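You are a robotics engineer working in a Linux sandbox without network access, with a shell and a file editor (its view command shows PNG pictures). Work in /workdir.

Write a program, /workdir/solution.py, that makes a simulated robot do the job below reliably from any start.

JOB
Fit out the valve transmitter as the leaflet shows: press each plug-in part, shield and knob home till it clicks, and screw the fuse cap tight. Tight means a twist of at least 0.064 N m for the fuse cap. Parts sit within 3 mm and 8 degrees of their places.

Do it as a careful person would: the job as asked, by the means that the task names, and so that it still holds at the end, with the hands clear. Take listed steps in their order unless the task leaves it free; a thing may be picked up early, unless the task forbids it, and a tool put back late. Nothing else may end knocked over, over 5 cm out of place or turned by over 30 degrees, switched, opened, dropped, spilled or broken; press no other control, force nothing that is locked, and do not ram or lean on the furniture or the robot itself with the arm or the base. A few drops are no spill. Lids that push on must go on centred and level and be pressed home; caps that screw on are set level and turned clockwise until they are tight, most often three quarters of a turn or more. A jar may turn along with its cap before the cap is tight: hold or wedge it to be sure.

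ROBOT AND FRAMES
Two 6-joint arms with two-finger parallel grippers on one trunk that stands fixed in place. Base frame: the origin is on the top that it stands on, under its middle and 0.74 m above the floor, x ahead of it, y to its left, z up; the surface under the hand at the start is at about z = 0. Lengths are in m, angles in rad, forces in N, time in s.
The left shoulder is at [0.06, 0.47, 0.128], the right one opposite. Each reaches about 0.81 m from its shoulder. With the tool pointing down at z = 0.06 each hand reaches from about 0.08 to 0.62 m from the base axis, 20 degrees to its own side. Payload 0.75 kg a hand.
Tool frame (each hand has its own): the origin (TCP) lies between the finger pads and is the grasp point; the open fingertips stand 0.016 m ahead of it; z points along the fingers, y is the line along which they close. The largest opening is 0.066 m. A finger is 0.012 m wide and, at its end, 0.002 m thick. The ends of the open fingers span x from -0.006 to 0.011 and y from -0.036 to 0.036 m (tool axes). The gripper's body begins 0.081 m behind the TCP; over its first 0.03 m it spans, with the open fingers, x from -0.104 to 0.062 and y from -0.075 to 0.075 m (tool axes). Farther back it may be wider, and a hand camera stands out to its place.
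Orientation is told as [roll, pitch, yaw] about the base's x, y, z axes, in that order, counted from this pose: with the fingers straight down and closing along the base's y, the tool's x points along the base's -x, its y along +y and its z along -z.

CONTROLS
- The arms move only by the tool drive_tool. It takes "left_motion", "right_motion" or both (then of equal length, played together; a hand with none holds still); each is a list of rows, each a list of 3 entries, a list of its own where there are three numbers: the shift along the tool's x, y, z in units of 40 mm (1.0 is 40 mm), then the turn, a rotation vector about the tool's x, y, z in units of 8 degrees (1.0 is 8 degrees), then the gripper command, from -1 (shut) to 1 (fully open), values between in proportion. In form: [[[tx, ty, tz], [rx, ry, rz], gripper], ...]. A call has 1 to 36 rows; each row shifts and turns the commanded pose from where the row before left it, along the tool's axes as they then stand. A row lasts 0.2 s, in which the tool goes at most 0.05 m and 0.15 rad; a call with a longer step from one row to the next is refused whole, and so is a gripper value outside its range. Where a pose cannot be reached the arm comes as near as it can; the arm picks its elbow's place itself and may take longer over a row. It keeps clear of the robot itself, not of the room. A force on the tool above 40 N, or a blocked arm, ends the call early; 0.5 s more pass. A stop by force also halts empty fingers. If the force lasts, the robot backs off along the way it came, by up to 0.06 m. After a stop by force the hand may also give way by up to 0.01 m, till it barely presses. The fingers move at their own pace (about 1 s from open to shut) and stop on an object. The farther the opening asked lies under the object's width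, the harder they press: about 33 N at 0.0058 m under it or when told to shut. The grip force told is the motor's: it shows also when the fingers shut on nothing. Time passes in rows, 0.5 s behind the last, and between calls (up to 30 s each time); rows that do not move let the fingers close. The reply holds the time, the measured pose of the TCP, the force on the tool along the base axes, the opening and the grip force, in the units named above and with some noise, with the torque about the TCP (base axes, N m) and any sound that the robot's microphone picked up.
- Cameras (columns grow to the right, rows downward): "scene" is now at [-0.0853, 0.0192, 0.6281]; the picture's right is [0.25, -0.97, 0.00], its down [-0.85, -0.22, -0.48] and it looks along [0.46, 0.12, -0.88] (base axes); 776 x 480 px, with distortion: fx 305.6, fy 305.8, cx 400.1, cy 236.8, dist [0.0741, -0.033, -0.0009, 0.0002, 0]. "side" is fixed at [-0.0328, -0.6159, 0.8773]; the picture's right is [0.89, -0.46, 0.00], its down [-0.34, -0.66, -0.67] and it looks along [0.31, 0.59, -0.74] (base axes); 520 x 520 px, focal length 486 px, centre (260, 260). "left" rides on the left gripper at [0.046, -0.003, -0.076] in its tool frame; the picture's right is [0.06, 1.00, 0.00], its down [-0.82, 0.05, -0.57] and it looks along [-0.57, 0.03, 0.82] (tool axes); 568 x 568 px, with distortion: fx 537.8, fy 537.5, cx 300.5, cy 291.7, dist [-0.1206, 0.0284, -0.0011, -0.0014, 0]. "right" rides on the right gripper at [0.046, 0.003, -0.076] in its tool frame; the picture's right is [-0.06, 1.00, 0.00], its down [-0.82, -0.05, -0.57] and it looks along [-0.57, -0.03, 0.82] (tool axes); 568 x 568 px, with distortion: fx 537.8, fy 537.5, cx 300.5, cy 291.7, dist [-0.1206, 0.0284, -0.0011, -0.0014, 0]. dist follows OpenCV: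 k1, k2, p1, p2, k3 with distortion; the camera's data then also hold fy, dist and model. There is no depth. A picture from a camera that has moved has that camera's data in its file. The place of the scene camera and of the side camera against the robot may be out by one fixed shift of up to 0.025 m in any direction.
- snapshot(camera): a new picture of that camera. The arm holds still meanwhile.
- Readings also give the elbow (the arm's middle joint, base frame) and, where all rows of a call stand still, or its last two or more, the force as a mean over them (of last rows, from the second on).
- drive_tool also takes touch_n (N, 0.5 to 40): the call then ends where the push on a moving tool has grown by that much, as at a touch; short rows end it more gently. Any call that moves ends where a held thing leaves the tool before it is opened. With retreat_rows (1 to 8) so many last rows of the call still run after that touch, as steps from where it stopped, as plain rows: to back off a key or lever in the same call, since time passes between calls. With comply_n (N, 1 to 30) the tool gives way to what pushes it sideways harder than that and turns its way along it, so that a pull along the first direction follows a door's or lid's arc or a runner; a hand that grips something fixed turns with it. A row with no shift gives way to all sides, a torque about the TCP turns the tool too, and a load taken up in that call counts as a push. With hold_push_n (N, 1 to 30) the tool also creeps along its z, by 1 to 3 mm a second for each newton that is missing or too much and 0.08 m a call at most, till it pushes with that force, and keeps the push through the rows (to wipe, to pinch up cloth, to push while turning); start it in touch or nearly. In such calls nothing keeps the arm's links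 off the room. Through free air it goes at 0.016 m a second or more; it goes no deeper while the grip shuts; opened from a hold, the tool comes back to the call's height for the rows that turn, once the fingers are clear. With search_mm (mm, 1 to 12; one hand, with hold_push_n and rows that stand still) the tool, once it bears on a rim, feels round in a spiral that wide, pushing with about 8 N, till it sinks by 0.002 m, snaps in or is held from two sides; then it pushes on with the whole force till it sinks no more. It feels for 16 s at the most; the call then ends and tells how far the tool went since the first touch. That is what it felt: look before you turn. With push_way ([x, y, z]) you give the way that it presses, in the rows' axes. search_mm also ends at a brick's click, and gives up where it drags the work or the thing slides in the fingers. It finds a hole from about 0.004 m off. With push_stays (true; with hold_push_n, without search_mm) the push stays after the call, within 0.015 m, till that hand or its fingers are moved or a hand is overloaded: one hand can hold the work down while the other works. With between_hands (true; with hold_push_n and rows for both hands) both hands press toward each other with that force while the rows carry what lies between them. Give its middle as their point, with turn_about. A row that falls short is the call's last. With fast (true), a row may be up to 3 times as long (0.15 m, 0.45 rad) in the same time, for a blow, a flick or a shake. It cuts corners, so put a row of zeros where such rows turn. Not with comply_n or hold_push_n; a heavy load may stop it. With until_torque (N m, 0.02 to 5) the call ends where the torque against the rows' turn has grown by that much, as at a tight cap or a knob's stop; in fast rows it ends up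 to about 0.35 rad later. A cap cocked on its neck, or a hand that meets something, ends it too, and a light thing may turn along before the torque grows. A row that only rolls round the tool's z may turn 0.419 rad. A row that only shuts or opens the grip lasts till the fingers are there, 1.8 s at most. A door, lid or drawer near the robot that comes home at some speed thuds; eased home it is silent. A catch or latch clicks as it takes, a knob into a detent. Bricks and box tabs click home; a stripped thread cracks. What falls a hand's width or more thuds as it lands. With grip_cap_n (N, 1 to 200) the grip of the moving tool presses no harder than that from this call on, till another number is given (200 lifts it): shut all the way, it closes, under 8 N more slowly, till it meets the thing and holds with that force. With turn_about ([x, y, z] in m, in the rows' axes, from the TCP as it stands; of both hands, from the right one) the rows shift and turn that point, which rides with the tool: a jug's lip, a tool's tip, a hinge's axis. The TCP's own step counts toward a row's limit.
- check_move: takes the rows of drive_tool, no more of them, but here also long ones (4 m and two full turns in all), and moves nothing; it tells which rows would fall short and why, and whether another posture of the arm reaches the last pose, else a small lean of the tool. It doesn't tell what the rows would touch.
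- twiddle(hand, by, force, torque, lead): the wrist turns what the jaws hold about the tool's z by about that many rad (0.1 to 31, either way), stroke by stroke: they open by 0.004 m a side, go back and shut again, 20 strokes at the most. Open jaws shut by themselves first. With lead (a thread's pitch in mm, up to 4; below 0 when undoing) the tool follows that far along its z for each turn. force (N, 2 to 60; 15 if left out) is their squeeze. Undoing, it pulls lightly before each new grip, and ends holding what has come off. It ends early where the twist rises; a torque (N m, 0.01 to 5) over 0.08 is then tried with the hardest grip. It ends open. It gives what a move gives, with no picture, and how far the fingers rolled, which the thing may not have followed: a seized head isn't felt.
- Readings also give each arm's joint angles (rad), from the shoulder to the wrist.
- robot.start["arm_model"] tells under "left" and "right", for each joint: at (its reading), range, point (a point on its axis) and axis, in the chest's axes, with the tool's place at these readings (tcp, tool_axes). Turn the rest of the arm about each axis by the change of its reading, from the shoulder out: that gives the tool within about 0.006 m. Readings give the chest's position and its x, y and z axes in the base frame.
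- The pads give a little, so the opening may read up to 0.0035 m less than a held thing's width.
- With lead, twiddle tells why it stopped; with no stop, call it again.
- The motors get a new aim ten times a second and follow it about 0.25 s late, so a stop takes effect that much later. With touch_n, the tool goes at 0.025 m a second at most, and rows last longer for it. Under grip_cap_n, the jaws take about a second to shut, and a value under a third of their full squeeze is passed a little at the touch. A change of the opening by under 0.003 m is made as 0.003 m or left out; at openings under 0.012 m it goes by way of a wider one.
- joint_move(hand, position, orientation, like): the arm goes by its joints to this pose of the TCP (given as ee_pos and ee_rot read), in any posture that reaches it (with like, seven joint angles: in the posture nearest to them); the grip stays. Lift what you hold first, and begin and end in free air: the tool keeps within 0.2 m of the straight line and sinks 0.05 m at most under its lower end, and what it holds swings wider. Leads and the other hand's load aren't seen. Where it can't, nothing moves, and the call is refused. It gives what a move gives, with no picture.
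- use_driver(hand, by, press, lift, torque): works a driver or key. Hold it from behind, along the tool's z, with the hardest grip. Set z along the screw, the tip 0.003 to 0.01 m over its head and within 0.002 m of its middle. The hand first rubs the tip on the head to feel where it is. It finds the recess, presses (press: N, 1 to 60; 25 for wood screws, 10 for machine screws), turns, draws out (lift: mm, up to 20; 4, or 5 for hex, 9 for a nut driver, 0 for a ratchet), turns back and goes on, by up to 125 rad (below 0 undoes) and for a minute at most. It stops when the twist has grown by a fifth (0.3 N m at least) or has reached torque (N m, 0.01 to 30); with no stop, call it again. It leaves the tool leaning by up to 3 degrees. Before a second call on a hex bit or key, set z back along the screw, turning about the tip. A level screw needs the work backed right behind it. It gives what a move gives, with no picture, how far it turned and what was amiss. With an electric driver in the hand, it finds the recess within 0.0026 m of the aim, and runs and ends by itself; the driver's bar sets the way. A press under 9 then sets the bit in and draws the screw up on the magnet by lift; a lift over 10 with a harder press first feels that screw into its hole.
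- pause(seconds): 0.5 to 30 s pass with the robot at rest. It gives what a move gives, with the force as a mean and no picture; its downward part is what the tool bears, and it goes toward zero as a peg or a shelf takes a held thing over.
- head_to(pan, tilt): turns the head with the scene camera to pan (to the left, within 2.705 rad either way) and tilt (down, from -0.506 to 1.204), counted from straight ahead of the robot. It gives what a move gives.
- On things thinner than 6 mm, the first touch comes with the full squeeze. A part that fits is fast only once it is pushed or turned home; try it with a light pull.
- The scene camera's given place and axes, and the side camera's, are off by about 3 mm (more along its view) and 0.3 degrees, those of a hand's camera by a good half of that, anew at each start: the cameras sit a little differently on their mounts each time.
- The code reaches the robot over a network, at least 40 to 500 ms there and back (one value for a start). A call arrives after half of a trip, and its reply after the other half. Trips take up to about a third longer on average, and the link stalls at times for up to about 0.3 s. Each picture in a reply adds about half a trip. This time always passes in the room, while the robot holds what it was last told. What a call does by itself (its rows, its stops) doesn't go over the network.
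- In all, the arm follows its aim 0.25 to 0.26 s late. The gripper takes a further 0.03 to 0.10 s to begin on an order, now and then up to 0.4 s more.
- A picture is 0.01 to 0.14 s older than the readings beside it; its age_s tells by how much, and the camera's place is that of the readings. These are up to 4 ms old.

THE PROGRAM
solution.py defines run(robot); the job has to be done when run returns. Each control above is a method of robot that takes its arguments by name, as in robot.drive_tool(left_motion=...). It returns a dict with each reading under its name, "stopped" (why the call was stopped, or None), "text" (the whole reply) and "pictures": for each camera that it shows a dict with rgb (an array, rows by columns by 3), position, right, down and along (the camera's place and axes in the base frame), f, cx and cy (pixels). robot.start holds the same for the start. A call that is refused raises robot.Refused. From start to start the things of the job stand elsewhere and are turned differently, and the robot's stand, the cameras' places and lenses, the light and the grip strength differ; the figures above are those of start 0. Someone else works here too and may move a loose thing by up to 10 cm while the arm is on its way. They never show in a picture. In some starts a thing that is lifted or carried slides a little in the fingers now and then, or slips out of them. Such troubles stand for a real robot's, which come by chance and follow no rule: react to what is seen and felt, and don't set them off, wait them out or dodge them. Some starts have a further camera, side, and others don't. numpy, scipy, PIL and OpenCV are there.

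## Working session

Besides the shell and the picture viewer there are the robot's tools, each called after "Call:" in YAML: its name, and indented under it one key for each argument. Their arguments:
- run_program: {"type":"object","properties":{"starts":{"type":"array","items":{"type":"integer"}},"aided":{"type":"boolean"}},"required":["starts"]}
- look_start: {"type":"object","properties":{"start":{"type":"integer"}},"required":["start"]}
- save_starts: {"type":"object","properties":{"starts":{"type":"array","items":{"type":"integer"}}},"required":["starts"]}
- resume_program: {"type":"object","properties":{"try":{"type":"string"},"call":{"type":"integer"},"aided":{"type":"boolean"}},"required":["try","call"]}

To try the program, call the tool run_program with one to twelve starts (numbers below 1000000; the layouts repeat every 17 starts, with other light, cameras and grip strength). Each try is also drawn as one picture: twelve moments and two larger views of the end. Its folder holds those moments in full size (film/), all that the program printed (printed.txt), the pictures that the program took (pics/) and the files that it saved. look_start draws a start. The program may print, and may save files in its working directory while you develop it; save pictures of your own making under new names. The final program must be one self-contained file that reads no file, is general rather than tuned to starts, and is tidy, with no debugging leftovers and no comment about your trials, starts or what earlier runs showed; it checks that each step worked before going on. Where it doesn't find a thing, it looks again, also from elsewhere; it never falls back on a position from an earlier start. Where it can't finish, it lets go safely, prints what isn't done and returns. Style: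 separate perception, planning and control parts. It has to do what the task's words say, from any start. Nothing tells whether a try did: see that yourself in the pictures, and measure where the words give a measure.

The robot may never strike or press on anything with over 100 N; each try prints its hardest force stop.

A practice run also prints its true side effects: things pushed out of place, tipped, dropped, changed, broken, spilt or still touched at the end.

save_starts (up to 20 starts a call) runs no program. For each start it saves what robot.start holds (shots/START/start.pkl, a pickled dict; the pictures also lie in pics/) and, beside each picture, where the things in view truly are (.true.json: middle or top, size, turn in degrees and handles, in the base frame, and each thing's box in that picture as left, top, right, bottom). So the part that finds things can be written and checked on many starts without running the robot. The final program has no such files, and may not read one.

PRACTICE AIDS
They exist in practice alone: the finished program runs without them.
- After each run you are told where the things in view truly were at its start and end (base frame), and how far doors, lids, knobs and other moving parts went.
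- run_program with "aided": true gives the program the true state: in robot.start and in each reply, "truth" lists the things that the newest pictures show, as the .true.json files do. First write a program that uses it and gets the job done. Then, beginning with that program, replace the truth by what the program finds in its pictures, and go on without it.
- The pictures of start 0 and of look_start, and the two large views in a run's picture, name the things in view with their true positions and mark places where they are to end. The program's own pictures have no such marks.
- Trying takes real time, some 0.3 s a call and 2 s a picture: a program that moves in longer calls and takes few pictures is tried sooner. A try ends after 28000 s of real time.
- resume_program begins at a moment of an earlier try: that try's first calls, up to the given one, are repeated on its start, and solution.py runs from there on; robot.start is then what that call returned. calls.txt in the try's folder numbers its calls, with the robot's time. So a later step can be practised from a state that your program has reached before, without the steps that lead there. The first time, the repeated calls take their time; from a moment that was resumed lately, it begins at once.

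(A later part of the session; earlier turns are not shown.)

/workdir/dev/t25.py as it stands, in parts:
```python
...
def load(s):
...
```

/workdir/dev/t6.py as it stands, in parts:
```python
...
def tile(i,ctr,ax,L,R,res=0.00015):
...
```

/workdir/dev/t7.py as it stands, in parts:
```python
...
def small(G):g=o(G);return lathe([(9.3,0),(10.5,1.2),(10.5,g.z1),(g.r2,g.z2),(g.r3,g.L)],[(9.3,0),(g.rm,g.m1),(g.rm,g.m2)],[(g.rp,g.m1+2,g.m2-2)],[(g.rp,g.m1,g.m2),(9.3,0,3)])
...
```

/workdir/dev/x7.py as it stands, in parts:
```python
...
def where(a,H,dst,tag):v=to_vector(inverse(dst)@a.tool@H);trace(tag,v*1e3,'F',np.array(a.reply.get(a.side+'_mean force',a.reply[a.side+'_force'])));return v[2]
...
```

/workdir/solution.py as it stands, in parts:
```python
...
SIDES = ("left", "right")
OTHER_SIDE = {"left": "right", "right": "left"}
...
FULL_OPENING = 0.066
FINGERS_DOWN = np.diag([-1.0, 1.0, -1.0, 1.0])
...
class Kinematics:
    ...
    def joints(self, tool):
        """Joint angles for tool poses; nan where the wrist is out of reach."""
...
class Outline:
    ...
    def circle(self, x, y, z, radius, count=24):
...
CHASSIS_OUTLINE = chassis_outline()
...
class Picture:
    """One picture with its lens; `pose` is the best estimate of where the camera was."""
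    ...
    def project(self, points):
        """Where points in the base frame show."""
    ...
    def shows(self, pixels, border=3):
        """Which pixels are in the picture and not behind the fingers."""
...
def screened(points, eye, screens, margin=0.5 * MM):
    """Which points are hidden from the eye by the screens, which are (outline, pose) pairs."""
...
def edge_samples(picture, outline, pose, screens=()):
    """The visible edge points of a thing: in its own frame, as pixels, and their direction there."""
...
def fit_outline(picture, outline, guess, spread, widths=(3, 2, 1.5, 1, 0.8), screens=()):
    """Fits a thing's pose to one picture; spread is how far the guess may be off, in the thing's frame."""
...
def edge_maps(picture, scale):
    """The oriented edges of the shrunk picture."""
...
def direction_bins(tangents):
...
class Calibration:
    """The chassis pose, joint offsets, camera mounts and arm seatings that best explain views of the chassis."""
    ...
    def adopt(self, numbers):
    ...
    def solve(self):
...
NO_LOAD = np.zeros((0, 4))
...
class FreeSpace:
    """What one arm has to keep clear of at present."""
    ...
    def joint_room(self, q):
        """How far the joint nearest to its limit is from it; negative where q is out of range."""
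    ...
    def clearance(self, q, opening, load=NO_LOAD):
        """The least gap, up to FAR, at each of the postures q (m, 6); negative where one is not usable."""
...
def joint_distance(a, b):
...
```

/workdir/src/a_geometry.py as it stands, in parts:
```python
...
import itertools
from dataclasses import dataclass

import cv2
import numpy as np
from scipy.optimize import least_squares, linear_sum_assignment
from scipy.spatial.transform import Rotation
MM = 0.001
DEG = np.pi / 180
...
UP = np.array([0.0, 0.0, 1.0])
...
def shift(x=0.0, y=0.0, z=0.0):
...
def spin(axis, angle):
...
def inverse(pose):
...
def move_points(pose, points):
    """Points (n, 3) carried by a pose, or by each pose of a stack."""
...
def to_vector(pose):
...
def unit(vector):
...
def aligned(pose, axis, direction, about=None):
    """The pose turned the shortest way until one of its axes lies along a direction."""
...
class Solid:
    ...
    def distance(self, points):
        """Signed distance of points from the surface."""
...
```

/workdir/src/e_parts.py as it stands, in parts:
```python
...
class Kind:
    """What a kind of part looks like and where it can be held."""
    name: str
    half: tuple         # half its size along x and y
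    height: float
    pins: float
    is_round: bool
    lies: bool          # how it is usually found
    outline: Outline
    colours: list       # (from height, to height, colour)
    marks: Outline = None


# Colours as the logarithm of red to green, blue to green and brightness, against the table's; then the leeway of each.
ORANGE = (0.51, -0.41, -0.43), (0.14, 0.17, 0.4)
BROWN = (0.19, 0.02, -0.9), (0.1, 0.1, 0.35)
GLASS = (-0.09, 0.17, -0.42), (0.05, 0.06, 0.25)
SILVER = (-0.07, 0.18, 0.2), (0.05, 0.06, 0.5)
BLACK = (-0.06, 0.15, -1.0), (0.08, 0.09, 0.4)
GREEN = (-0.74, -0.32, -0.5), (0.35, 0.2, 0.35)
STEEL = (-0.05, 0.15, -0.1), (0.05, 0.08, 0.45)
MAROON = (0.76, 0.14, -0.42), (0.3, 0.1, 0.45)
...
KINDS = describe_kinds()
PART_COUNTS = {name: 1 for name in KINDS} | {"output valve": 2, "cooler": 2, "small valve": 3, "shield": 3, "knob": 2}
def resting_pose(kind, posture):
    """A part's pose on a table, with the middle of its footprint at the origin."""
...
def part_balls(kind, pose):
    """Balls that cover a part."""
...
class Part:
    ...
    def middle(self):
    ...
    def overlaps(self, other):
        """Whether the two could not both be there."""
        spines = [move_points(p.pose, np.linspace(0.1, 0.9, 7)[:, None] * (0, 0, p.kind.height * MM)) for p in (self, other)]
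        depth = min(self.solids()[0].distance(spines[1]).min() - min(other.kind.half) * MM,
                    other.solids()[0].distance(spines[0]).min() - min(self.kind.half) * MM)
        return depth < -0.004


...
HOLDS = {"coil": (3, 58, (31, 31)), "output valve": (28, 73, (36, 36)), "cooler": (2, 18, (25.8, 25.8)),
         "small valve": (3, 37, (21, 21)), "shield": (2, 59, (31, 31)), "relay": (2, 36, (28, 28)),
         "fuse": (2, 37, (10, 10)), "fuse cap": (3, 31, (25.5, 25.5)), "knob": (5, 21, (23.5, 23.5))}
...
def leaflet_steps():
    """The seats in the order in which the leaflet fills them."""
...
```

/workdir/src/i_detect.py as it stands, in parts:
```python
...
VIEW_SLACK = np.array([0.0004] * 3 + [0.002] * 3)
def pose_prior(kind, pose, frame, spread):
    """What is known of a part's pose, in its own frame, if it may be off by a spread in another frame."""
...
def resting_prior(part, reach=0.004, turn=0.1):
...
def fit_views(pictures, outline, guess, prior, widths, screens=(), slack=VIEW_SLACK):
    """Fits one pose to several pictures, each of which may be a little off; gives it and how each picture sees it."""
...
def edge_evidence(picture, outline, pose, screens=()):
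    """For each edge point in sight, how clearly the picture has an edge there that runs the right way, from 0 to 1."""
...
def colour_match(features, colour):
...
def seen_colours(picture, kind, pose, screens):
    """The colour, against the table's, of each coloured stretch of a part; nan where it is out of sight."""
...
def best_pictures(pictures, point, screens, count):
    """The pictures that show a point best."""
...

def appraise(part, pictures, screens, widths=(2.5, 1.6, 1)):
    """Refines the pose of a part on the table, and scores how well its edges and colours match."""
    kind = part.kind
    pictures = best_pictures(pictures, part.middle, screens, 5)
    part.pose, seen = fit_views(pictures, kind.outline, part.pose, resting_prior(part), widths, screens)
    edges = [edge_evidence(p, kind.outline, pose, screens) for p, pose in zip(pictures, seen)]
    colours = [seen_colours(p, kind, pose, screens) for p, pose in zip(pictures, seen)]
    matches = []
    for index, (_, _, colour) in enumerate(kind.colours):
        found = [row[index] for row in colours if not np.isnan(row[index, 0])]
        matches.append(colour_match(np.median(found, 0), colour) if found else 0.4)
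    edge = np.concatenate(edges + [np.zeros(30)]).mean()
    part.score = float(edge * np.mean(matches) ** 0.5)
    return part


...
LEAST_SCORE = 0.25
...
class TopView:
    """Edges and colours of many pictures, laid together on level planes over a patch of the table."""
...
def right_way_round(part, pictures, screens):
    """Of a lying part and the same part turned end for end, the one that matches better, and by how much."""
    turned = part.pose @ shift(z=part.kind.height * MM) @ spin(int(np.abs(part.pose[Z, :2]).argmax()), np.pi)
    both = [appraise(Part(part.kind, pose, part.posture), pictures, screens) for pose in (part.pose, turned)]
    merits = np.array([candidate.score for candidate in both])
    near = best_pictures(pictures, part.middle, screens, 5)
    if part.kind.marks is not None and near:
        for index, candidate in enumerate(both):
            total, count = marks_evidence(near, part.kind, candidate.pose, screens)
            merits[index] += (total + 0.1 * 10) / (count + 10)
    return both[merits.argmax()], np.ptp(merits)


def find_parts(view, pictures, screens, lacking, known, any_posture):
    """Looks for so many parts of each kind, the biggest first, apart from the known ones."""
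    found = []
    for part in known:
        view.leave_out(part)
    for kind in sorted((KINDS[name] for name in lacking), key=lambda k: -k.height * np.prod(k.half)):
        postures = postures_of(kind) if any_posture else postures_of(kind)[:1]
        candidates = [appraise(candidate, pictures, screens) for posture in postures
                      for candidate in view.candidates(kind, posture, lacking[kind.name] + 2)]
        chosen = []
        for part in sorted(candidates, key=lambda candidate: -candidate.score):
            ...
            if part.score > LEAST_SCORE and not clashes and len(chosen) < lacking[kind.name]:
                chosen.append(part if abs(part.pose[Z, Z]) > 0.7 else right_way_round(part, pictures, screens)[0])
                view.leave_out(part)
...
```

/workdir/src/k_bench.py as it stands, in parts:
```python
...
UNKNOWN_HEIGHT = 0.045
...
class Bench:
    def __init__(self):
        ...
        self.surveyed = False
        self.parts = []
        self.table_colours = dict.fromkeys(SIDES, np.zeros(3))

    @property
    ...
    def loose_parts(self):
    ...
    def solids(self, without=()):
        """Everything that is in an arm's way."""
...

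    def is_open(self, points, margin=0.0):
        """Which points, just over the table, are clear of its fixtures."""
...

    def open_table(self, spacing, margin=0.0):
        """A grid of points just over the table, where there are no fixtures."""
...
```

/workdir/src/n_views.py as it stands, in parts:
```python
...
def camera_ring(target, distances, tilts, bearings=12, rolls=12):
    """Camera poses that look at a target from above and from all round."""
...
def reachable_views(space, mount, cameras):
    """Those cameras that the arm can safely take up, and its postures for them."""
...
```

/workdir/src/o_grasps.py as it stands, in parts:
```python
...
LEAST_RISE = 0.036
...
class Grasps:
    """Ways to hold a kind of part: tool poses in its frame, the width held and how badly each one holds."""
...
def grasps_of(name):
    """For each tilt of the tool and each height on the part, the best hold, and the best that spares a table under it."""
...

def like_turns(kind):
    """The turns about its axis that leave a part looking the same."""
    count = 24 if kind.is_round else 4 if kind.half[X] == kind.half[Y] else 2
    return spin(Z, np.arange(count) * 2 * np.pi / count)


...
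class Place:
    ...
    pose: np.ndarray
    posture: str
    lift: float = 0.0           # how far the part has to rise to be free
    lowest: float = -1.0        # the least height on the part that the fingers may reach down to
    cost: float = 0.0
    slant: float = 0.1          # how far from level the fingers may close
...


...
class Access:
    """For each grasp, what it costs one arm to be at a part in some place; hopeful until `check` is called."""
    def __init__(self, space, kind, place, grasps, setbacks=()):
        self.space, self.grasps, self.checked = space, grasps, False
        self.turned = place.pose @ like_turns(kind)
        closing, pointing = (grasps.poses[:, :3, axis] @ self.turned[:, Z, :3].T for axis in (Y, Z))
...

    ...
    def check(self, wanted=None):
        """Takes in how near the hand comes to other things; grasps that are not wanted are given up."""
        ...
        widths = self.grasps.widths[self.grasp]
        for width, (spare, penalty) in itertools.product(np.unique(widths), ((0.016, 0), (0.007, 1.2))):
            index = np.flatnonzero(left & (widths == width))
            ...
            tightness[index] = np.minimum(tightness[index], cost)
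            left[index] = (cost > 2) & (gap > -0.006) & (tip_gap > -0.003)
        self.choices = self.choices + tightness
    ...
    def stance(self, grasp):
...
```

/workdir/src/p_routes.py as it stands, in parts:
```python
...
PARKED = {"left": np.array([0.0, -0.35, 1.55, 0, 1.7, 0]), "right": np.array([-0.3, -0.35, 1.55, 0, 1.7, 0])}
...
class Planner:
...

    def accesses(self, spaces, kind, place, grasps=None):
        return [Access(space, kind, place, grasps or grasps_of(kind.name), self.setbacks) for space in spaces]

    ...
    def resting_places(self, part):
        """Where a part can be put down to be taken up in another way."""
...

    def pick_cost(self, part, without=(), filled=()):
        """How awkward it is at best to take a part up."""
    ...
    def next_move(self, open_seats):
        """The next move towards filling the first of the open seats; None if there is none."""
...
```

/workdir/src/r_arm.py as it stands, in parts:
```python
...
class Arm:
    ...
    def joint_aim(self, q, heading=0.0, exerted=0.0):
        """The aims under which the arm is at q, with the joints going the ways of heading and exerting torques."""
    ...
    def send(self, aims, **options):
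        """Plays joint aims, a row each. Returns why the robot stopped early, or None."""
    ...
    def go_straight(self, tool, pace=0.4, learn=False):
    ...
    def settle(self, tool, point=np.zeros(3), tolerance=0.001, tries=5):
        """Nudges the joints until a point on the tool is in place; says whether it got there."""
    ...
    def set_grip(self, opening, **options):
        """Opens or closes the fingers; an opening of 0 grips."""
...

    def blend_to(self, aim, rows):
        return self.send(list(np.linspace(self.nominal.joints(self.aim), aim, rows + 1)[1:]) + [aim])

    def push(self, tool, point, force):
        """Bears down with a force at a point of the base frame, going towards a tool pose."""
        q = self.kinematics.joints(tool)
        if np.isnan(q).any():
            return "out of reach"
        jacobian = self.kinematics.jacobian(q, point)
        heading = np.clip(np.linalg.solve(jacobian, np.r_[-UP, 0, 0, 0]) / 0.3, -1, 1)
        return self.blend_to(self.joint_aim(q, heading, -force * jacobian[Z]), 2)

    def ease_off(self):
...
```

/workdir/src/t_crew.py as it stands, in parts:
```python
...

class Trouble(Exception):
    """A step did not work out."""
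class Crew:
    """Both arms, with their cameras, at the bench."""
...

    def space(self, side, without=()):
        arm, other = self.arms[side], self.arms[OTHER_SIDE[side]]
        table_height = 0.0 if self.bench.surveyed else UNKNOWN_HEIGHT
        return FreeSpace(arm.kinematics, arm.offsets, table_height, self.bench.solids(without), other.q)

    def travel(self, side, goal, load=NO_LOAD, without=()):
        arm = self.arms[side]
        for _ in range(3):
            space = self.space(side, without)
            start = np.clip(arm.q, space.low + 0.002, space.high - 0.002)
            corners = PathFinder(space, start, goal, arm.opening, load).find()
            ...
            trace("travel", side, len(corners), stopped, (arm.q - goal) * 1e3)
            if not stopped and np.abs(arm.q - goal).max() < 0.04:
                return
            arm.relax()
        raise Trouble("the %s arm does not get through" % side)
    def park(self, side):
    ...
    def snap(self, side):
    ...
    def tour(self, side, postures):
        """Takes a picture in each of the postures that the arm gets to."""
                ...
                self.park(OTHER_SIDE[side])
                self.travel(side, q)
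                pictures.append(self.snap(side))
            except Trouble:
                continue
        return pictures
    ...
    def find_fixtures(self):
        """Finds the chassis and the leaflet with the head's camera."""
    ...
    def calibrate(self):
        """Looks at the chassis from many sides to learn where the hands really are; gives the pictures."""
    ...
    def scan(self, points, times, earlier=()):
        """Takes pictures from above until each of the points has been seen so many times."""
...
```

View /workdir/tmp/a.png

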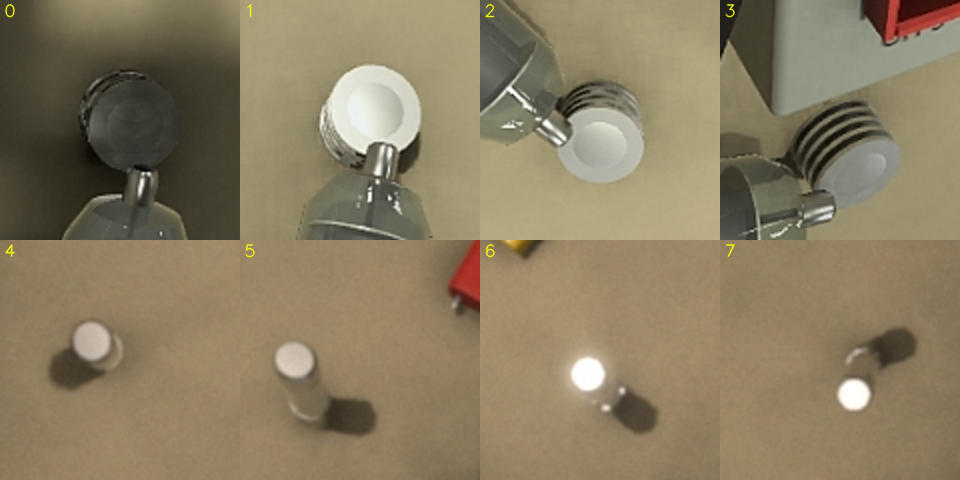

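```bash
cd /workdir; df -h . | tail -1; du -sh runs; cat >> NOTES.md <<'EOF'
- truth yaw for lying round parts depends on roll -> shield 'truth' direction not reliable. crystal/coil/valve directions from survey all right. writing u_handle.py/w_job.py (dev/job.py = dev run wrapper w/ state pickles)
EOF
python - <<'EOF'
p='/workdir/src/e_parts.py';s=open(p).read()
s=s.replace("SILVER = (-0.07, 0.18, 0.2), (0.05, 0.06, 0.5)","SILVER = (-0.07, 0.18, 0.1), (0.05, 0.06, 0.7)")
s=s.replace("STEEL = (-0.05, 0.15, -0.1), (0.05, 0.08, 0.45)","STEEL = (-0.06, 0.17, 0.1), (0.06, 0.08, 0.7)")
s=s.replace('''    posture: str
    score: float = 0.0
''','''    posture: str
    score: float = 0.0
    sure: bool = True       # whether its foot is known from its top
''')
s=s.replace('''        spines = [move_points(p.pose, np.linspace(0.1, 0.9, 7)[:, None] * (0, 0, p.kind.height * MM)) for p in (self, other)]
        depth = min(self.solids()[0].distance(spines[1]).min() - min(other.kind.half) * MM,
                    other.solids()[0].distance(spines[0]).min() - min(self.kind.half) * MM)
        return depth < -0.004
''','''        small, big = sorted((self, other), key=lambda part: part.kind.bulk)
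        spine = move_points(small.pose, np.linspace(0.1, 0.8, 7)[:, None] * (0, 0, small.kind.height * MM))
        return big.solids()[0].distance(spine).min() - min(small.kind.half) * MM < -0.004
''')
s=s.replace('''    marks: Outline = None

''','''    marks: Outline = None

    @property
    def bulk(self):
        return self.height * self.half[X] * self.half[Y]

''')
open(p,'w').write(s)

p='/workdir/src/i_detect.py';s=open(p).read()
s=s.replace('''def appraise(part, pictures, screens, widths=(2.5, 1.6, 1)):
    """Refines the pose of a part on the table, and scores how well its edges and colours match."""
    kind = part.kind
    pictures = best_pictures(pictures, part.middle, screens, 5)
    part.pose, seen = fit_views(pictures, kind.outline, part.pose, resting_prior(part), widths, screens)
    edges = [edge_evidence(p, kind.outline, pose, screens) for p, pose in zip(pictures, seen)]
    colours = [seen_colours(p, kind, pose, screens) for p, pose in zip(pictures, seen)]
    matches = []
    for index, (_, _, colour) in enumerate(kind.colours):
        found = [row[index] for row in colours if not np.isnan(row[index, 0])]
        matches.append(colour_match(np.median(found, 0), colour) if found else 0.4)
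    edge = np.concatenate(edges + [np.zeros(30)]).mean()
    part.score = float(edge * np.mean(matches) ** 0.5)
    return part
''','''def likeness(kind, pictures, poses, screens):
    """How well a part's edges and colours match the pictures, each with its own pose of the part; from 0 to 1."""
    edges = [edge_evidence(p, kind.outline, pose, screens) for p, pose in zip(pictures, poses)]
    colours = [seen_colours(p, kind, pose, screens) for p, pose in zip(pictures, poses)]
    matches = []
    for index, (_, _, colour) in enumerate(kind.colours):
        found = [row[index] for row in colours if not np.isnan(row[index, 0])]
        matches.append(colour_match(np.median(found, 0), colour) if found else 0.4)
    return float(np.concatenate(edges + [np.zeros(30)]).mean() * np.mean(matches) ** 0.5)


def appraise(part, pictures, screens, widths=(2.5, 1.6, 1)):
    """Refines the pose of a part on the table, and scores how well it matches."""
    pictures = best_pictures(pictures, part.middle, screens, 5)
    part.pose, seen = fit_views(pictures, part.kind.outline, part.pose, resting_prior(part), widths, screens)
    part.score = likeness(part.kind, pictures, seen, screens)
    return part


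def slid_guesses(picture, outline, pose, plane, screens, reach=0.012, count=3):
    """The likeliest poses of a thing that may have slid in the x-y plane of a frame, and turned in it."""
    maps = edge_maps(picture, 3)
    steps = np.arange(-reach, reach + 1e-6, 0.001)
    slides = np.stack(np.meshgrid(steps, steps), -1).reshape(-1, 2) @ plane[:3, :2].T
    guesses = []
    for turn in np.arange(-32, 33, 4) * DEG:
        guess = plane @ spin(Z, turn) @ inverse(plane) @ pose
        points, _, tangents = edge_samples(picture, outline, guess, screens)
        pixels = picture.project(move_points(guess, points) + slides[:, None])
        cells = (np.clip(pixels, 0, picture.size - 3) / 3).astype(int)
        found = np.where(picture.shows(pixels), maps[direction_bins(tangents), cells[..., 1], cells[..., 0]], 0.15)
        scores = found.sum(1) / (len(points) + 20)
        guesses.append((scores.max(), shift(*slides[scores.argmax()]) @ guess))
    return [guess for _, guess in sorted(guesses, key=lambda pair: -pair[0])[:count]]


def track(picture, kind, pose, plane, screens, spread, slack=VIEW_SLACK):
    """Measures a part near where it is expected, unless it has clearly slid; gives its pose and edge evidence."""
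    results = []
    for index, guess in enumerate([pose] + slid_guesses(picture, kind.outline, pose, plane, screens)):
        prior = pose_prior(kind, guess, plane, spread)
        widths = (2, 1.4, 1) if index else (4, 3, 2, 1.4, 1)
        seen = fit_views([picture], kind.outline, guess, prior, widths, screens, slack)[1][0]
        evidence = np.r_[edge_evidence(picture, kind.outline, seen, screens), np.zeros(15)].mean()
        results.append((evidence - 0.06 * bool(index), seen, evidence))
    trace("   track", np.array([r[2] for r in results]) * 100, [to_vector(inverse(plane) @ r[1] @ inverse(pose) @ plane)[[0, 1, 5]] * (1e3, 1e3, 57) for r in results])
    return max(results, key=lambda result: result[0])[1:]
''')
s=s.replace('''    return both[merits.argmax()], np.ptp(merits)
''','''    trace("   way round", part.kind.name, merits * 100, [c.score for c in both])
    best = both[merits.argmax()]
    best.sure = np.ptp(merits) > 0.12 and part.kind.name != "shield"
    return best
''').replace('''the one that matches better, and by how much."""''','''the one that matches better."""''')
s=s.replace("key=lambda k: -k.height * np.prod(k.half)):","key=lambda k: -k.bulk):")
s=s.replace("lacking[kind.name] + 2)]","lacking[kind.name] + (6 if kind.bulk < 1500 else 2))]")
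s=s.replace("right_way_round(part, pictures, screens)[0])","right_way_round(part, pictures, screens))")
open(p,'w').write(s)

p='/workdir/src/k_bench.py';s=open(p).read()
s=s.replace('''    def is_open(self''','''    def screens_round(self, part):
        """All that may hide a part."""
        others = [(other.kind.outline, other.pose) for other in self.parts if other is not part]
        return self.screens() + [(CHASSIS_OUTLINE, self.chassis)] + others

    def lacking(self):
        """How many parts of each kind have yet to be found."""
        return Counter(PART_COUNTS) - Counter(part.kind.name for part in self.parts)

    def is_open(self''')
open(p,'w').write(s)
p='/workdir/src/a_geometry.py';s=open(p).read()
s=s.replace("from dataclasses import dataclass\n","from collections import Counter\nfrom dataclasses import dataclass, replace\n").replace(", linear_sum_assignment","")
open(p,'w').write(s)

p='/workdir/src/o_grasps.py';s=open(p).read()
s=s.replace('''def like_turns(kind):
    """The turns about its axis that leave a part looking the same."""
    count = 24 if kind.is_round else 4 if kind.half[X] == kind.half[Y] else 2
''','''def like_turns(kind, finely=False):
    """The turns about its axis that leave a part looking the same."""
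    count = (48 if finely else 24) if kind.is_round else 4 if kind.half[X] == kind.half[Y] else 2
''')
s=s.replace("self.turned = place.pose @ like_turns(kind)",'self.turned = place.pose @ like_turns(kind, place.posture == "lying")')
s=s.replace("((0.016, 0), (0.007, 1.2))","((0.016, 0), (0.008, 1), (0.005, 3))")
s=s.replace("left[index] = (cost > 2) & (gap > -0.006) & (tip_gap > -0.003)","left[index] = (cost > penalty + 2.5) & (gap > -0.006) & (tip_gap > -0.003)")
open(p,'w').write(s)

p='/workdir/src/p_routes.py';s=open(p).read()
s=s.replace('''    def pick_cost(self''','''    def redirect(self, move, grasp, places):
        """The move as it has to be if the part is really held in this grasp, to the best of the places; or None."""
        grasps = Grasps(grasp[None], np.array([move.width]), np.zeros(1), np.zeros(1))
        space = self.spaces([move.part])[SIDES.index(move.side)]
        options = [(Access(space, move.part.kind, place, grasps, self.setbacks), place) for place in places]
        for access, _ in options:
            access.check()
        access, place = min(options, key=lambda option: option[0].costs[0] + option[1].cost)
        return replace(move, grasp=grasp, place=place, end=access.stance(0)) if np.isfinite(access.costs[0]) else None

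    def pick_cost(self''')
s=s.replace('''    def accesses(self, spaces, kind, place, grasps=None):
        return [Access(space, kind, place, grasps or grasps_of(kind.name), self.setbacks) for space in spaces]''','''    def accesses(self, spaces, kind, place):
        return [Access(space, kind, place, grasps_of(kind.name), self.setbacks) for space in spaces]''')
open(p,'w').write(s)

p='/workdir/src/n_views.py';s=open(p).read()
s+='''

def close_view(spaces, mounts, point, direction, screens, postures):
    """The side and posture for a close look at a point, as nearly as may be from a direction; None if there is none."""
    cameras = camera_ring(point, (0.13, 0.18), (10, 25, 40, 55), 16)
    facing = unit(cameras[:, :3, 3] - point) @ direction
    cameras = cameras[facing > 0.3]
    eyes = np.unique(cameras[:, :3, 3].round(6), axis=0)
    hidden = np.array([eye for eye in eyes if screened(point[None], eye, screens, 0.004)[0]]).reshape(-1, 3)
    cameras = cameras[np.linalg.norm(cameras[:, None, :3, 3] - hidden, axis=2).min(1, initial=1) > 0.001]
    options = []
    for space in spaces:
        for camera, q in zip(*reachable_views(space, mounts[space.side], cameras)):
            ray = camera[:3, 3] - point
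            merit = unit(ray) @ direction - 2 * np.linalg.norm(ray) - 0.03 * joint_distance(q, postures[space.side])
            options.append((merit, space.side, q))
    return max(options, key=lambda option: option[0])[1:] if options else None


def view_before_grasp(space, mount, tool, rise, point, least_opening):
    """A posture near a grasp from which the hand's camera sees a point, and how far the fingers may open there."""
    steps = [(rise, 0), (rise, 0.03), (0.02, 0.04), (0.02, 0.07), (0.005, 0.06), (rise + 0.03, 0.05)]
    tools = np.array([shift(z=up) @ tool @ shift(z=-back) for up, back in steps])
    seen = unit(move_points(inverse(tools @ mount), point[None])[:, 0])
    q = space.kinematics.joints(tools)
    for least_facing, opening in itertools.product(np.cos([17 * DEG, 25 * DEG]), (FULL_OPENING, least_opening)):
        usable = (seen[:, Z] > least_facing) & (space.joint_room(q) > 0.02) & (space.clearance(q, opening) > 0.006)
        if usable.any():
            return q[usable.argmax()], opening
    return q[0], least_opening
'''
open(p,'w').write(s)

p='/workdir/src/t_crew.py';s=open(p).read()
s=s.replace('''    def space(self, side, without=()):
        arm, other = self.arms[side], self.arms[OTHER_SIDE[side]]
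        table_height = 0.0 if self.bench.surveyed else UNKNOWN_HEIGHT
        return FreeSpace(arm.kinematics, arm.offsets, table_height, self.bench.solids(without), other.q)

    def travel(self, side, goal, load=NO_LOAD, without=()):
        arm = self.arms[side]
        for _ in range(3):
            space = self.space(side, without)
''','''    def space(self, side, without=(), height=None, other_q=None):
        """An arm's free space; unless told otherwise it keeps above whatever may lie on the table unseen."""
        arm, other = self.arms[side], self.arms[OTHER_SIDE[side]]
        if height is None:
            height = TRAVEL_HEIGHT if self.bench.surveyed else UNKNOWN_HEIGHT
        return FreeSpace(arm.kinematics, arm.offsets, height, self.bench.solids(without), other.q if other_q is None else other_q)

    def travel(self, side, goal, load=NO_LOAD, without=()):
        arm = self.arms[side]
        opening = arm.opening
        for _ in range(3):
            space = self.space(side, without)
''')
s=s.replace('''            if not stopped and np.abs(arm.q - goal).max() < 0.04:
                return
''','''            if len(load) and arm.opening < opening - 0.004:
                raise Trouble("the %s hand has lost its load" % side)
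            if not stopped and np.abs(arm.q - goal).max() < 0.04:
                return
''')
s=s.replace('''                self.travel(side, q)
                pictures.append(self.snap(side))
''','''                self.travel(side, q)
                self.arms[side].open_to(FULL_OPENING)
                pictures.append(self.snap(side))
''')
s=s.replace('''            arm = self.arms[side]
            space = FreeSpace(arm.kinematics, arm.offsets, UNKNOWN_HEIGHT, bench.solids(), PARKED[OTHER_SIDE[side]])
''','''            space = self.space(side, (), UNKNOWN_HEIGHT, PARKED[OTHER_SIDE[side]])
''')
s=s.replace('''class Trouble''','''TRAVEL_HEIGHT = 0.026


class Trouble''')
s+='''
    def look_closely(self, point, direction, screens):
        """A close picture of a point from about a direction, in a list; empty if none can be had."""
        spaces = [self.space(side, (), UNKNOWN_HEIGHT, PARKED[OTHER_SIDE[side]]) for side in SIDES]
        postures = {side: arm.q for side, arm in self.arms.items()}
        view = close_view(spaces, self.bench.calibration.mounts, point, direction, screens, postures)
        return self.tour(view[0], [view[1]]) if view else []

    def examine(self, part):
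        """Looks at both ends of a lying part to tell its foot from its top."""
        screens, pictures = self.bench.screens_round(part), []
        for height, way in ((-0.002, -1), ((part.kind.height + 2) * MM, 1)):
            end = (part.pose @ (0, 0, height, 1))[:3]
            direction = unit(way * part.pose[:3, Z] + (0.8 if part.kind.name == "shield" else 2) * UP)
            pictures += self.look_closely(end, direction, screens)
        if pictures:
            seen = right_way_round(part, pictures, screens)
            trace("PIC", "examine", pictures, [(part.kind.outline, seen.pose), (part.kind.marks, seen.pose)])
            if seen.score < LEAST_SCORE:
                self.bench.lose(part, part.middle)
                return
            part.pose = seen.pose
        part.sure = True

    def search(self, around=None, earlier=()):
        """Looks for the parts that are lacking near a point; without one, takes stock of the whole table afresh."""
        bench = self.bench
        points = bench.open_table(0.02)
        if around is None:
            bench.parts = [part for part in bench.parts if part.posture in ("fitted", "racked")]
            bench.surveyed = False
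        else:
            points = points[np.linalg.norm((points - around)[:, :2], axis=1) < 0.17]
        pictures = list(earlier) + self.scan(points, 2, earlier)
        view = TopView(pictures, points.min(0)[:2] - 0.02, points.max(0)[:2] + 0.02, bench.screens(), bench.is_open)
        for any_posture in (False, True) if earlier else (True,):
            bench.parts += find_parts(view, pictures, bench.screens(), bench.lacking(), bench.parts, any_posture)
        bench.surveyed = True
        trace("search", around, len(pictures), dict(bench.lacking()), [(p.kind.name, p.posture, round(p.score, 2)) for p in bench.loose_parts()])
'''
open(p,'w').write(s)

p='/workdir/src/k_bench.py';s=open(p).read()
s=s.replace('''        self.parts = []
''','''        self.parts = []
        self.last_seen = []     # near where parts have gone missing
''').replace('''    def lacking(self):''','''    def lose(self, part, near):
        self.parts.remove(part)
        self.last_seen.append(near)

    def lacking(self):''')
open(p,'w').write(s)

p='/workdir/src/r_arm.py';s=open(p).read()
s=s.replace('''    def blend_to(self''','''    def open_to(self, opening):
        if abs(self.opening - opening) > 0.0015 or self.grip == -1:
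            self.set_grip(opening)

    def blend_to(self''')
s=s.replace('''    def push(self, tool, point, force):
        """Bears down with a force at a point of the base frame, going towards a tool pose."""
        q = self.kinematics.joints(tool)
        if np.isnan(q).any():
            return "out of reach"
        jacobian = self.kinematics.jacobian(q, point)
        heading = np.clip(np.linalg.solve(jacobian, np.r_[-UP, 0, 0, 0]) / 0.3, -1, 1)
        return self.blend_to(self.joint_aim(q, heading, -force * jacobian[Z]), 2)
''','''    def push(self, tool, point, force, rolling=False):
        """Bears down with a force at a point of the base frame, going towards a tool pose."""
        q = self.kinematics.joints(tool)
        if np.isnan(q).any():
            return "out of reach"
        jacobian = self.kinematics.jacobian(q, point)
        heading = np.clip(np.linalg.solve(jacobian, np.r_[-UP, 0, 0, 10 * rolling * -1]) / 0.3, -1, 1)
        return self.blend_to(self.joint_aim(q, heading, -force * jacobian[Z]), 2)
'''.replace("10 * rolling * -1","-rolling"))
s=s.replace('''    def blend_to(self, aim, rows):
        return self.send(list(np.linspace(self.nominal.joints(self.aim), aim, rows + 1)[1:]) + [aim])
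''','''    def blend_to(self, aim, rows):
        start = self.nominal.joints(self.aim)
        rows = max(rows, int(np.abs(aim - start).sum() / 0.12) + 1)
        return self.send(list(np.linspace(start, aim, rows + 1)[1:]) + [aim])
''')
open(p,'w').write(s)
EOF
cat > src/u_handle.py <<'EOF'


# ======================================================================
# Control: taking a part up and putting it down
# ======================================================================

ON_TABLE = (0.003, 0.003, 0.0008, 0.008, 0.008, 0.04)
IN_RACK = (0.002, 0.002, 0.0008, 0.1, 0.1, 0.06)
IN_HAND = (0.0012, 0.0012, 0.0005, 0.01, 0.01, 0.02)
HAND_SLACK = np.array([0.0001] * 3 + [0.0005] * 3)
LEAST_EVIDENCE = 0.3
FULL_GRIP = 200
FORCE_STEP, RIM_FORCE, HOME_FORCE = 3, 12, 30
# Where to try next, in mm from the middle of a socket, when a part lands on its rim.
SECOND_TRIES = [(0, 0), (0, 0), (1.3, 0), (-1.3, 0), (0, 1.3), (0, -1.3), (1.6, 1.6), (-1.6, -1.6), (1.6, -1.6), (-1.6, 1.6)]


def is_near(pose, other, distance, angle):
    change = to_vector(inverse(pose) @ other)
    return np.linalg.norm(change[:3]) < distance and np.linalg.norm(change[3:]) < angle


def squeezed(kind, held):
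    """A part's pose in the tool frame once the pads have squared it up and brought it to the middle."""
    centre = (held @ (0, 0, inverse(held)[Z, 3], 1))[:3]
    if kind.is_round:
        held = aligned(held, Z, unit(held[:3, Z] * (1, 0, 1)), centre)
    else:
        across = np.abs(held[Y, :3]).argmax()
        held = aligned(held, across, np.array([0, np.sign(held[Y, across]), 0]), centre)
    return shift(y=-centre[Y]) @ held


class Handling:
    """Carries out one move."""

    def __init__(self, crew, planner, move):
        self.crew, self.bench, self.planner, self.move = crew, crew.bench, planner, move
        self.side, self.arm, self.part, self.kind = move.side, crew.arms[move.side], move.part, move.part.kind
        self.held = None        # the part's pose in the tool frame

    def carry_out(self):
        try:
            tool = self.find_grasp()
            if tool is not None:
                self.take(tool)
                self.deliver()
        except Trouble:
            self.back_out()
            raise

    def fail(self, tool, reason):
        self.planner.setbacks.append((self.side, tool))
        raise Trouble(reason % self.kind.name)

    def go(self, tool, load=NO_LOAD, without=()):
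        goal = self.arm.kinematics.joints(tool)
        if np.isnan(goal).any():
            raise Trouble("the %s arm does not reach" % self.side)
        self.crew.travel(self.side, goal, load, without)

    def rise(self, height, pace=0.3):
        self.arm.go_straight(shift(z=height) @ self.arm.tool, pace)

    # ---- taking up

    def find_grasp(self):
        """Looks at the part from just before the grasp; gives the tool pose for it, or None if the part has moved."""
        move, part, expected = self.move, self.part, self.move.start.pose
        self.crew.park(OTHER_SIDE[self.side])
        view, opening = view_before_grasp(self.crew.space(self.side, (), 0.0), self.bench.calibration.mounts[self.side],
                                          expected @ move.grasp, move.start.rise, part.middle, move.start.opening)
        try:
            self.arm.open_to(min(self.arm.opening, opening))
            self.crew.travel(self.side, view)
        except Trouble:
            self.fail(expected @ move.grasp, "there is no way to the %s")
        self.arm.open_to(opening)
        picture, screens = self.crew.snap(self.side), self.bench.screens_round(part)
        spread = IN_RACK if part.posture == "racked" else ON_TABLE
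        pose, evidence = track(picture, self.kind, expected, shift(*part.middle), screens, spread)
        score = likeness(self.kind, [picture], [pose], screens)
        trace("   before grasp", evidence, score, to_vector(inverse(expected) @ pose) * 1e3)
        trace("PIC", "pre", [picture], [(self.kind.outline, pose)])
        if len(edge_samples(picture, self.kind.outline, expected, screens)[0]) < 20:
            return expected @ move.grasp
        if evidence < LEAST_EVIDENCE or score < 0.12:
            self.bench.lose(part, part.middle)
            return None
        part.pose = pose
        return pose @ move.grasp if is_near(expected @ move.grasp, pose @ move.grasp, 0.004, 0.09) else None

    def take(self, tool):
        arm, start = self.arm, self.move.start
        arm.open_to(start.opening)
        above = shift(z=start.rise) @ tool
        if not is_near(arm.tool, above, 0.008, 0.15):
            self.go(above)
        for height, pace in ((self.part.solids()[0].pose[Z, 3] * 0 + 0.014, 0.3), (0.005, 0.15), (0.0, 0.1)):
            stopped = arm.go_straight(shift(z=height) @ tool, pace, height > 0.01)
            if height > 0.01:
                arm.settle(shift(z=height) @ tool, tolerance=0.0012, tries=3)
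            if stopped or arm.miss(shift(z=height) @ tool, np.zeros(3))[Z] > 0.0035:
                self.rise(start.rise - height)
                self.fail(tool, "the fingers do not get down to the %s")
        arm.settle(tool, tolerance=0.0013, tries=2)
        arm.set_grip(0, grip_cap_n=FULL_GRIP)
        trace("   shut", arm.opening * 1e3, self.move.width * 1e3, arm.miss(tool, np.zeros(3)) * 1e3)
        if not self.move.width - 0.0045 < arm.opening < self.move.width + 0.002:
            arm.set_grip(start.opening)
            self.rise(start.rise)
            self.fail(tool, "the fingers have missed the %s")
        self.held = squeezed(self.kind, inverse(arm.tool) @ self.part.pose)
        arm.go_straight(above, 0.25)
        self.measure_held()

    def is_holding(self):
        return self.held is not None and self.arm.opening > self.move.width - 0.0055

    def measure_held(self):
        """Sees how the part sits in the fingers; gives the picture."""
        if not self.is_holding():
            raise Trouble("the %s has slipped out of the fingers" % self.kind.name)
        tool, picture = self.arm.tool, self.crew.snap(self.side)
        plane = tool @ shift(z=0.007) @ spin(X, np.pi / 2)
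        pose, evidence = track(picture, self.kind, tool @ self.held, plane, (), IN_HAND, HAND_SLACK)
        trace("   in hand", evidence, to_vector(inverse(tool @ self.held) @ pose) * 1e3, self.arm.opening * 1e3)
        trace("PIC", "held", [picture], [(self.kind.outline, pose)])
        if evidence > LEAST_EVIDENCE:
            self.held = inverse(tool) @ pose
        return picture

    # ---- putting down

    def tool_over(self, pose, height):
        return shift(z=height) @ pose @ inverse(self.held)

    def height_over(self, pose):
        return (self.arm.tool @ self.held)[Z, 3] - pose[Z, 3]

    def adapt(self):
        """Changes the plan if the part sits too far from how it was to be held; says whether it had to."""
        grasp = inverse(self.held)
        if is_near(self.move.grasp, grasp, 0.003, 0.07):
            return False
        trace("   ADAPT", to_vector(inverse(self.move.grasp) @ grasp) * 1e3)
        self.move = self.planner.redirect(self.move, grasp, [self.move.place]) or self.way_to_table()
        return True

    def way_to_table(self):
        places = [place for place in self.planner.resting_places(self.part) if place.posture != "racked"]
        for drop in (0, 0.004, 0.01, 0.02):
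            raised = [replace(place, pose=shift(z=drop) @ place.pose, slant=0.3) for place in places]
            move = self.planner.redirect(self.move, inverse(self.held), raised) if places else None
            if move:
                return move
        raise Trouble("there is nowhere to put the %s" % self.kind.name)

    def bring_over(self):
        """Carries the part to above its place; gives the picture taken there."""
        self.adapt()
        for _ in range(4):
            end = self.move.end
            try:
                self.go(self.tool_over(end.pose, self.move.place.lift + 0.016 if self.move.place.lift else LEAST_RISE),
                        part_balls(self.kind, self.held), [self.part])
            except Trouble:
                self.fail(self.tool_over(end.pose, 0), "the %s does not get to its place")
            picture = self.measure_held()
            if not self.adapt():
                return picture
        raise Trouble("the %s keeps sliding in the fingers" % self.kind.name)

    def deliver(self):
        for attempt, (x, y) in enumerate(SECOND_TRIES):
            picture = self.bring_over()
            place, target = self.move.place, self.move.end.pose
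            if not place.lift:
                return self.set_down(target)
            aim = shift(x * MM, y * MM) @ self.chassis_error(picture) @ target
            if self.lower_in(aim, place, RIM_FORCE + 2 * FORCE_STEP * (attempt > 0)):
                return self.let_go(target, place.posture)
            self.rise(place.lift + 0.016 - self.height_over(target), 0.2)
        self.part.sure = False
        self.fail(self.tool_over(self.move.end.pose, 0), "the %s does not go in")

    def chassis_error(self, picture):
        """By how much the chassis shows away from where it is thought to be, round the place."""
        screens = [(part.kind.outline, part.pose) for part in self.bench.parts if part.posture == "fitted"]
        screens.append((self.kind.outline, self.arm.tool @ self.held))
        fit = fit_outline(picture, CHASSIS_OUTLINE, self.bench.chassis, [0.0007] * 3 + [0.002] * 3, (3, 2, 1.5, 1), screens)
        target = self.move.end.pose
        error = (fit.pose @ inverse(self.bench.chassis) @ target - target)[:2, 3]
        trace("   chassis", error * 1e3, fit.agreement, fit.count)
        sound = self.move.place.seat and fit.count > 100 and fit.agreement > 0.6 and np.linalg.norm(error) < 0.002
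        return shift(*error) if sound else np.eye(4)

    def set_down(self, target):
        for height, pace in ((0.02, 0.3), (0.008, 0.2), (0.0, 0.1)):
            stopped = self.arm.go_straight(self.tool_over(target, height), pace, height > 0.01)
            if stopped or self.height_over(target) > height + 0.004:
                self.rise(LEAST_RISE - height)
                self.fail(self.tool_over(target, 0), "something is under the %s")
        miss = (self.arm.tool @ self.held - target)[:2, 3]
        resting = shift(*miss, -target[Z, 3] + resting_pose(self.kind, self.move.place.posture)[Z, 3]) @ target
        self.let_go(resting, self.move.place.posture)

    def lower_in(self, target, place, rim_force):
        """Lowers the part into its socket or hole, and presses it home if it is to click; says whether it went in."""
        arm, seat = self.arm, place.seat
        rim = seat.depth if seat else place.lift - self.kind.pins * MM
        clicks = bool(seat and seat.clicks)
        # A cooler is let go as soon as it is on its valve, which a hand leaning on it would lever out of its socket.
        enough = rim - 0.0035 if self.kind.name == "cooler" else 0.0015
        arm.sounds.clear()
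        for height in np.linspace(place.lift, rim, int((place.lift - rim) / 0.011) + 1)[::-1][::-1] + 0.003:
            if place.lift - rim < 0.011:
                height = rim + 0.003
            tool = self.tool_over(target, height)
            if arm.go_straight(tool, 0.15, True) or self.height_over(target) > height + 0.004:
                return False
            arm.settle(tool, self.held[:3, 3], tries=5 if height < rim + 0.004 else 1)
        trace("   hover", to_vector(inverse(target) @ arm.tool @ self.held) * 1e3)
        force, height = 0, self.height_over(target)
        while self.is_holding() and "snap" not in "".join(arm.sounds) and (clicks or height > enough):
            near_home = clicks and height < min(rim - 0.003, 0.006)
            if force > (HOME_FORCE if near_home else rim_force * (self.kind.name != "cooler")):
                break
            if force == 0 and height > enough + 0.001 * clicks + 0.0005:
                step = 0.006 if height > rim else 0.009
                arm.go_straight(self.tool_over(target, max(height - step, enough - 0.0015 * (not clicks))), 0.11)
            else:
                arm.push(self.tool_over(target, height - 0.0015), target[:3, 3], force)
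            before, height = height, self.height_over(target)
            trace("   sink", force, to_vector(inverse(target) @ arm.tool @ self.held) * 1e3, np.array(arm.reply[self.side + "_force"]))
            force += FORCE_STEP * (before - height < 0.001)
        arm.ease_off()
        if not self.is_holding():
            raise Trouble("the %s has slipped out of the fingers" % self.kind.name)
        return "snap" in "".join(arm.sounds) if clicks else height < enough + 0.001

    def let_go(self, pose, posture):
        self.arm.set_grip(self.move.end.opening)
        self.held = None
        self.part.pose, self.part.posture = pose, posture
        self.rise(self.move.end.rise)
        trace("PIC", "after", [self.crew.snap(self.side)], [(self.kind.outline, pose)])

    def back_out(self):
        """After trouble: puts down what the hand still holds, or notes where it was lost."""
        if self.held is None:
            return
        for _ in range(3):
            if not self.is_holding():
                break
            try:
                self.move = self.way_to_table()
                self.bring_over()
                return self.set_down(self.move.end.pose)
            except Trouble:
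                continue
        self.bench.lose(self.part, self.arm.tool[:3, 3])
        self.arm.set_grip(self.move.width + 0.008)
        self.rise(0.02)


# ======================================================================
# Control: screwing the fuse cap tight
# ======================================================================

CAP_GRIP = 20
CAP_HOLD = 0.031
CAP_STEP = 0.15
CAP_PUSH = 2
CAP_STROKES = 6
# The twist as it is read, with the wrist's own friction in it, at which the cap is well past tight.
TIGHT_TWIST = 0.17


def cap_stroke(space, cap, opening):
    """The posture with the hand straight above the cap, and the range through which the wrist can roll there."""
    q = space.kinematics.joints(cap.pose @ shift(z=CAP_HOLD) @ FINGERS_DOWN)
    rolls = np.arange(-2.85, 2.86, 0.05)
    postures = np.c_[np.tile(q[:5], (len(rolls), 1)), rolls]
    free = np.r_[False, space.clearance(postures, opening) > 0, False]
    starts, ends = np.flatnonzero(free[1:] & ~free[:-1]), np.flatnonzero(free[:-1] & ~free[1:])
    if not len(starts):
        return q, 0.0, 0.0
    longest = (ends - starts).argmax()
    return q, rolls[starts[longest]], rolls[ends[longest] - 1]


def turn_cap(arm, q, last_roll, axis):
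    """Rolls the wrist on from a posture, bearing down lightly; gives the angle turned and whether the cap is tight."""
    first_roll, twists = q[5], [0.0]
    while q[5] + CAP_STEP < last_roll:
        tool = arm.kinematics.tool(q) @ spin(Z, CAP_STEP)
        tool[Z, 3] = arm.tool[Z, 3] - 0.0003
        q = arm.kinematics.joints(tool)
        if arm.push(tool, axis, CAP_PUSH, rolling=True):
            break
        twists.append(arm.reply[arm.side + "_torque"][Z])
        if twists[-1] > TIGHT_TWIST and twists[-1] + twists[-2] > 1.6 * TIGHT_TWIST:
            trace("   twists", np.array(twists) * 100)
            return q[5] - first_roll, True
    trace("   twists", np.array(twists) * 100)
    return q[5] - first_roll, False


def tighten_cap(crew, cap):
    """Turns the cap clockwise, stroke by stroke, until it is found tight again on a fresh grip."""
    opening = HOLDS["fuse cap"][2][0] * MM + 0.007
    strokes = {side: cap_stroke(crew.space(side, [cap], 0.0, PARKED[OTHER_SIDE[side]]), cap, opening) for side in SIDES}
    side = max(SIDES, key=lambda s: strokes[s][2] - strokes[s][1])
    arm, (q, first_roll, last_roll) = crew.arms[side], strokes[side]
    trace("cap stroke", side, first_roll, last_roll)
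    if last_roll - first_roll < 1:
        raise Trouble("there is no room to turn the fuse cap")
    start = arm.kinematics.tool(np.r_[q[:5], first_roll])
    crew.park(OTHER_SIDE[side])
    arm.open_to(opening)
    was_tight = False
    for _ in range(int(CAP_STROKES * 5.7 / (last_roll - first_roll))):
        crew.travel(side, arm.kinematics.joints(shift(z=0.03) @ start))
        arm.go_straight(start, 0.2, True)
        arm.settle(start, np.array([0, 0, 0.008]), 0.0007)
        arm.set_grip(0, grip_cap_n=CAP_GRIP)
        if abs(arm.opening - opening + 0.0085) > 0.003:
            arm.set_grip(opening, grip_cap_n=FULL_GRIP)
            arm.go_straight(shift(z=0.03) @ arm.tool, 0.3)
            break
        turned, tight = turn_cap(arm, arm.kinematics.joints(start), last_roll, cap.pose[:3, 3])
        arm.ease_off()
        arm.set_grip(opening, grip_cap_n=FULL_GRIP)
        arm.go_straight(shift(z=0.03) @ arm.tool, 0.3)
        if tight and was_tight and turned < 1:
            return
        was_tight = tight
    raise Trouble("the fuse cap does not get tight")
EOF
cat > src/w_job.py <<'EOF'


# ======================================================================
# The job
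# ======================================================================

MOST_MOVES = 14
MOST_SEARCHES = 3


class Job:
    def __init__(self, robot):
        self.crew = Crew(robot)
        self.bench = self.crew.bench
        self.planner = Planner(self.bench)
        self.open_seats = leaflet_steps()

    def survey(self):
        self.crew.find_fixtures()
        self.crew.search(earlier=self.crew.calibrate())

    def find(self, name):
        """Makes sure that the parts gone missing are found again, and that one of a kind is at hand."""
        bench = self.bench
        while bench.last_seen:
            self.crew.search(bench.last_seen.pop())
        for _ in range(MOST_SEARCHES):
            if any(part.kind.name == name for part in bench.loose_parts()):
                return
            self.crew.search()
        raise Trouble("no %s is to be found" % name)

    def fill(self, seat):
        """Brings a part to the seat, moving it or others about as it takes."""
        for _ in range(MOST_MOVES):
            self.find(seat.kind)
            doubtful = [part for part in self.bench.loose_parts() if part.kind.name == seat.kind and not part.sure]
            for part in doubtful:
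                self.crew.examine(part)
            if self.bench.last_seen:
                continue
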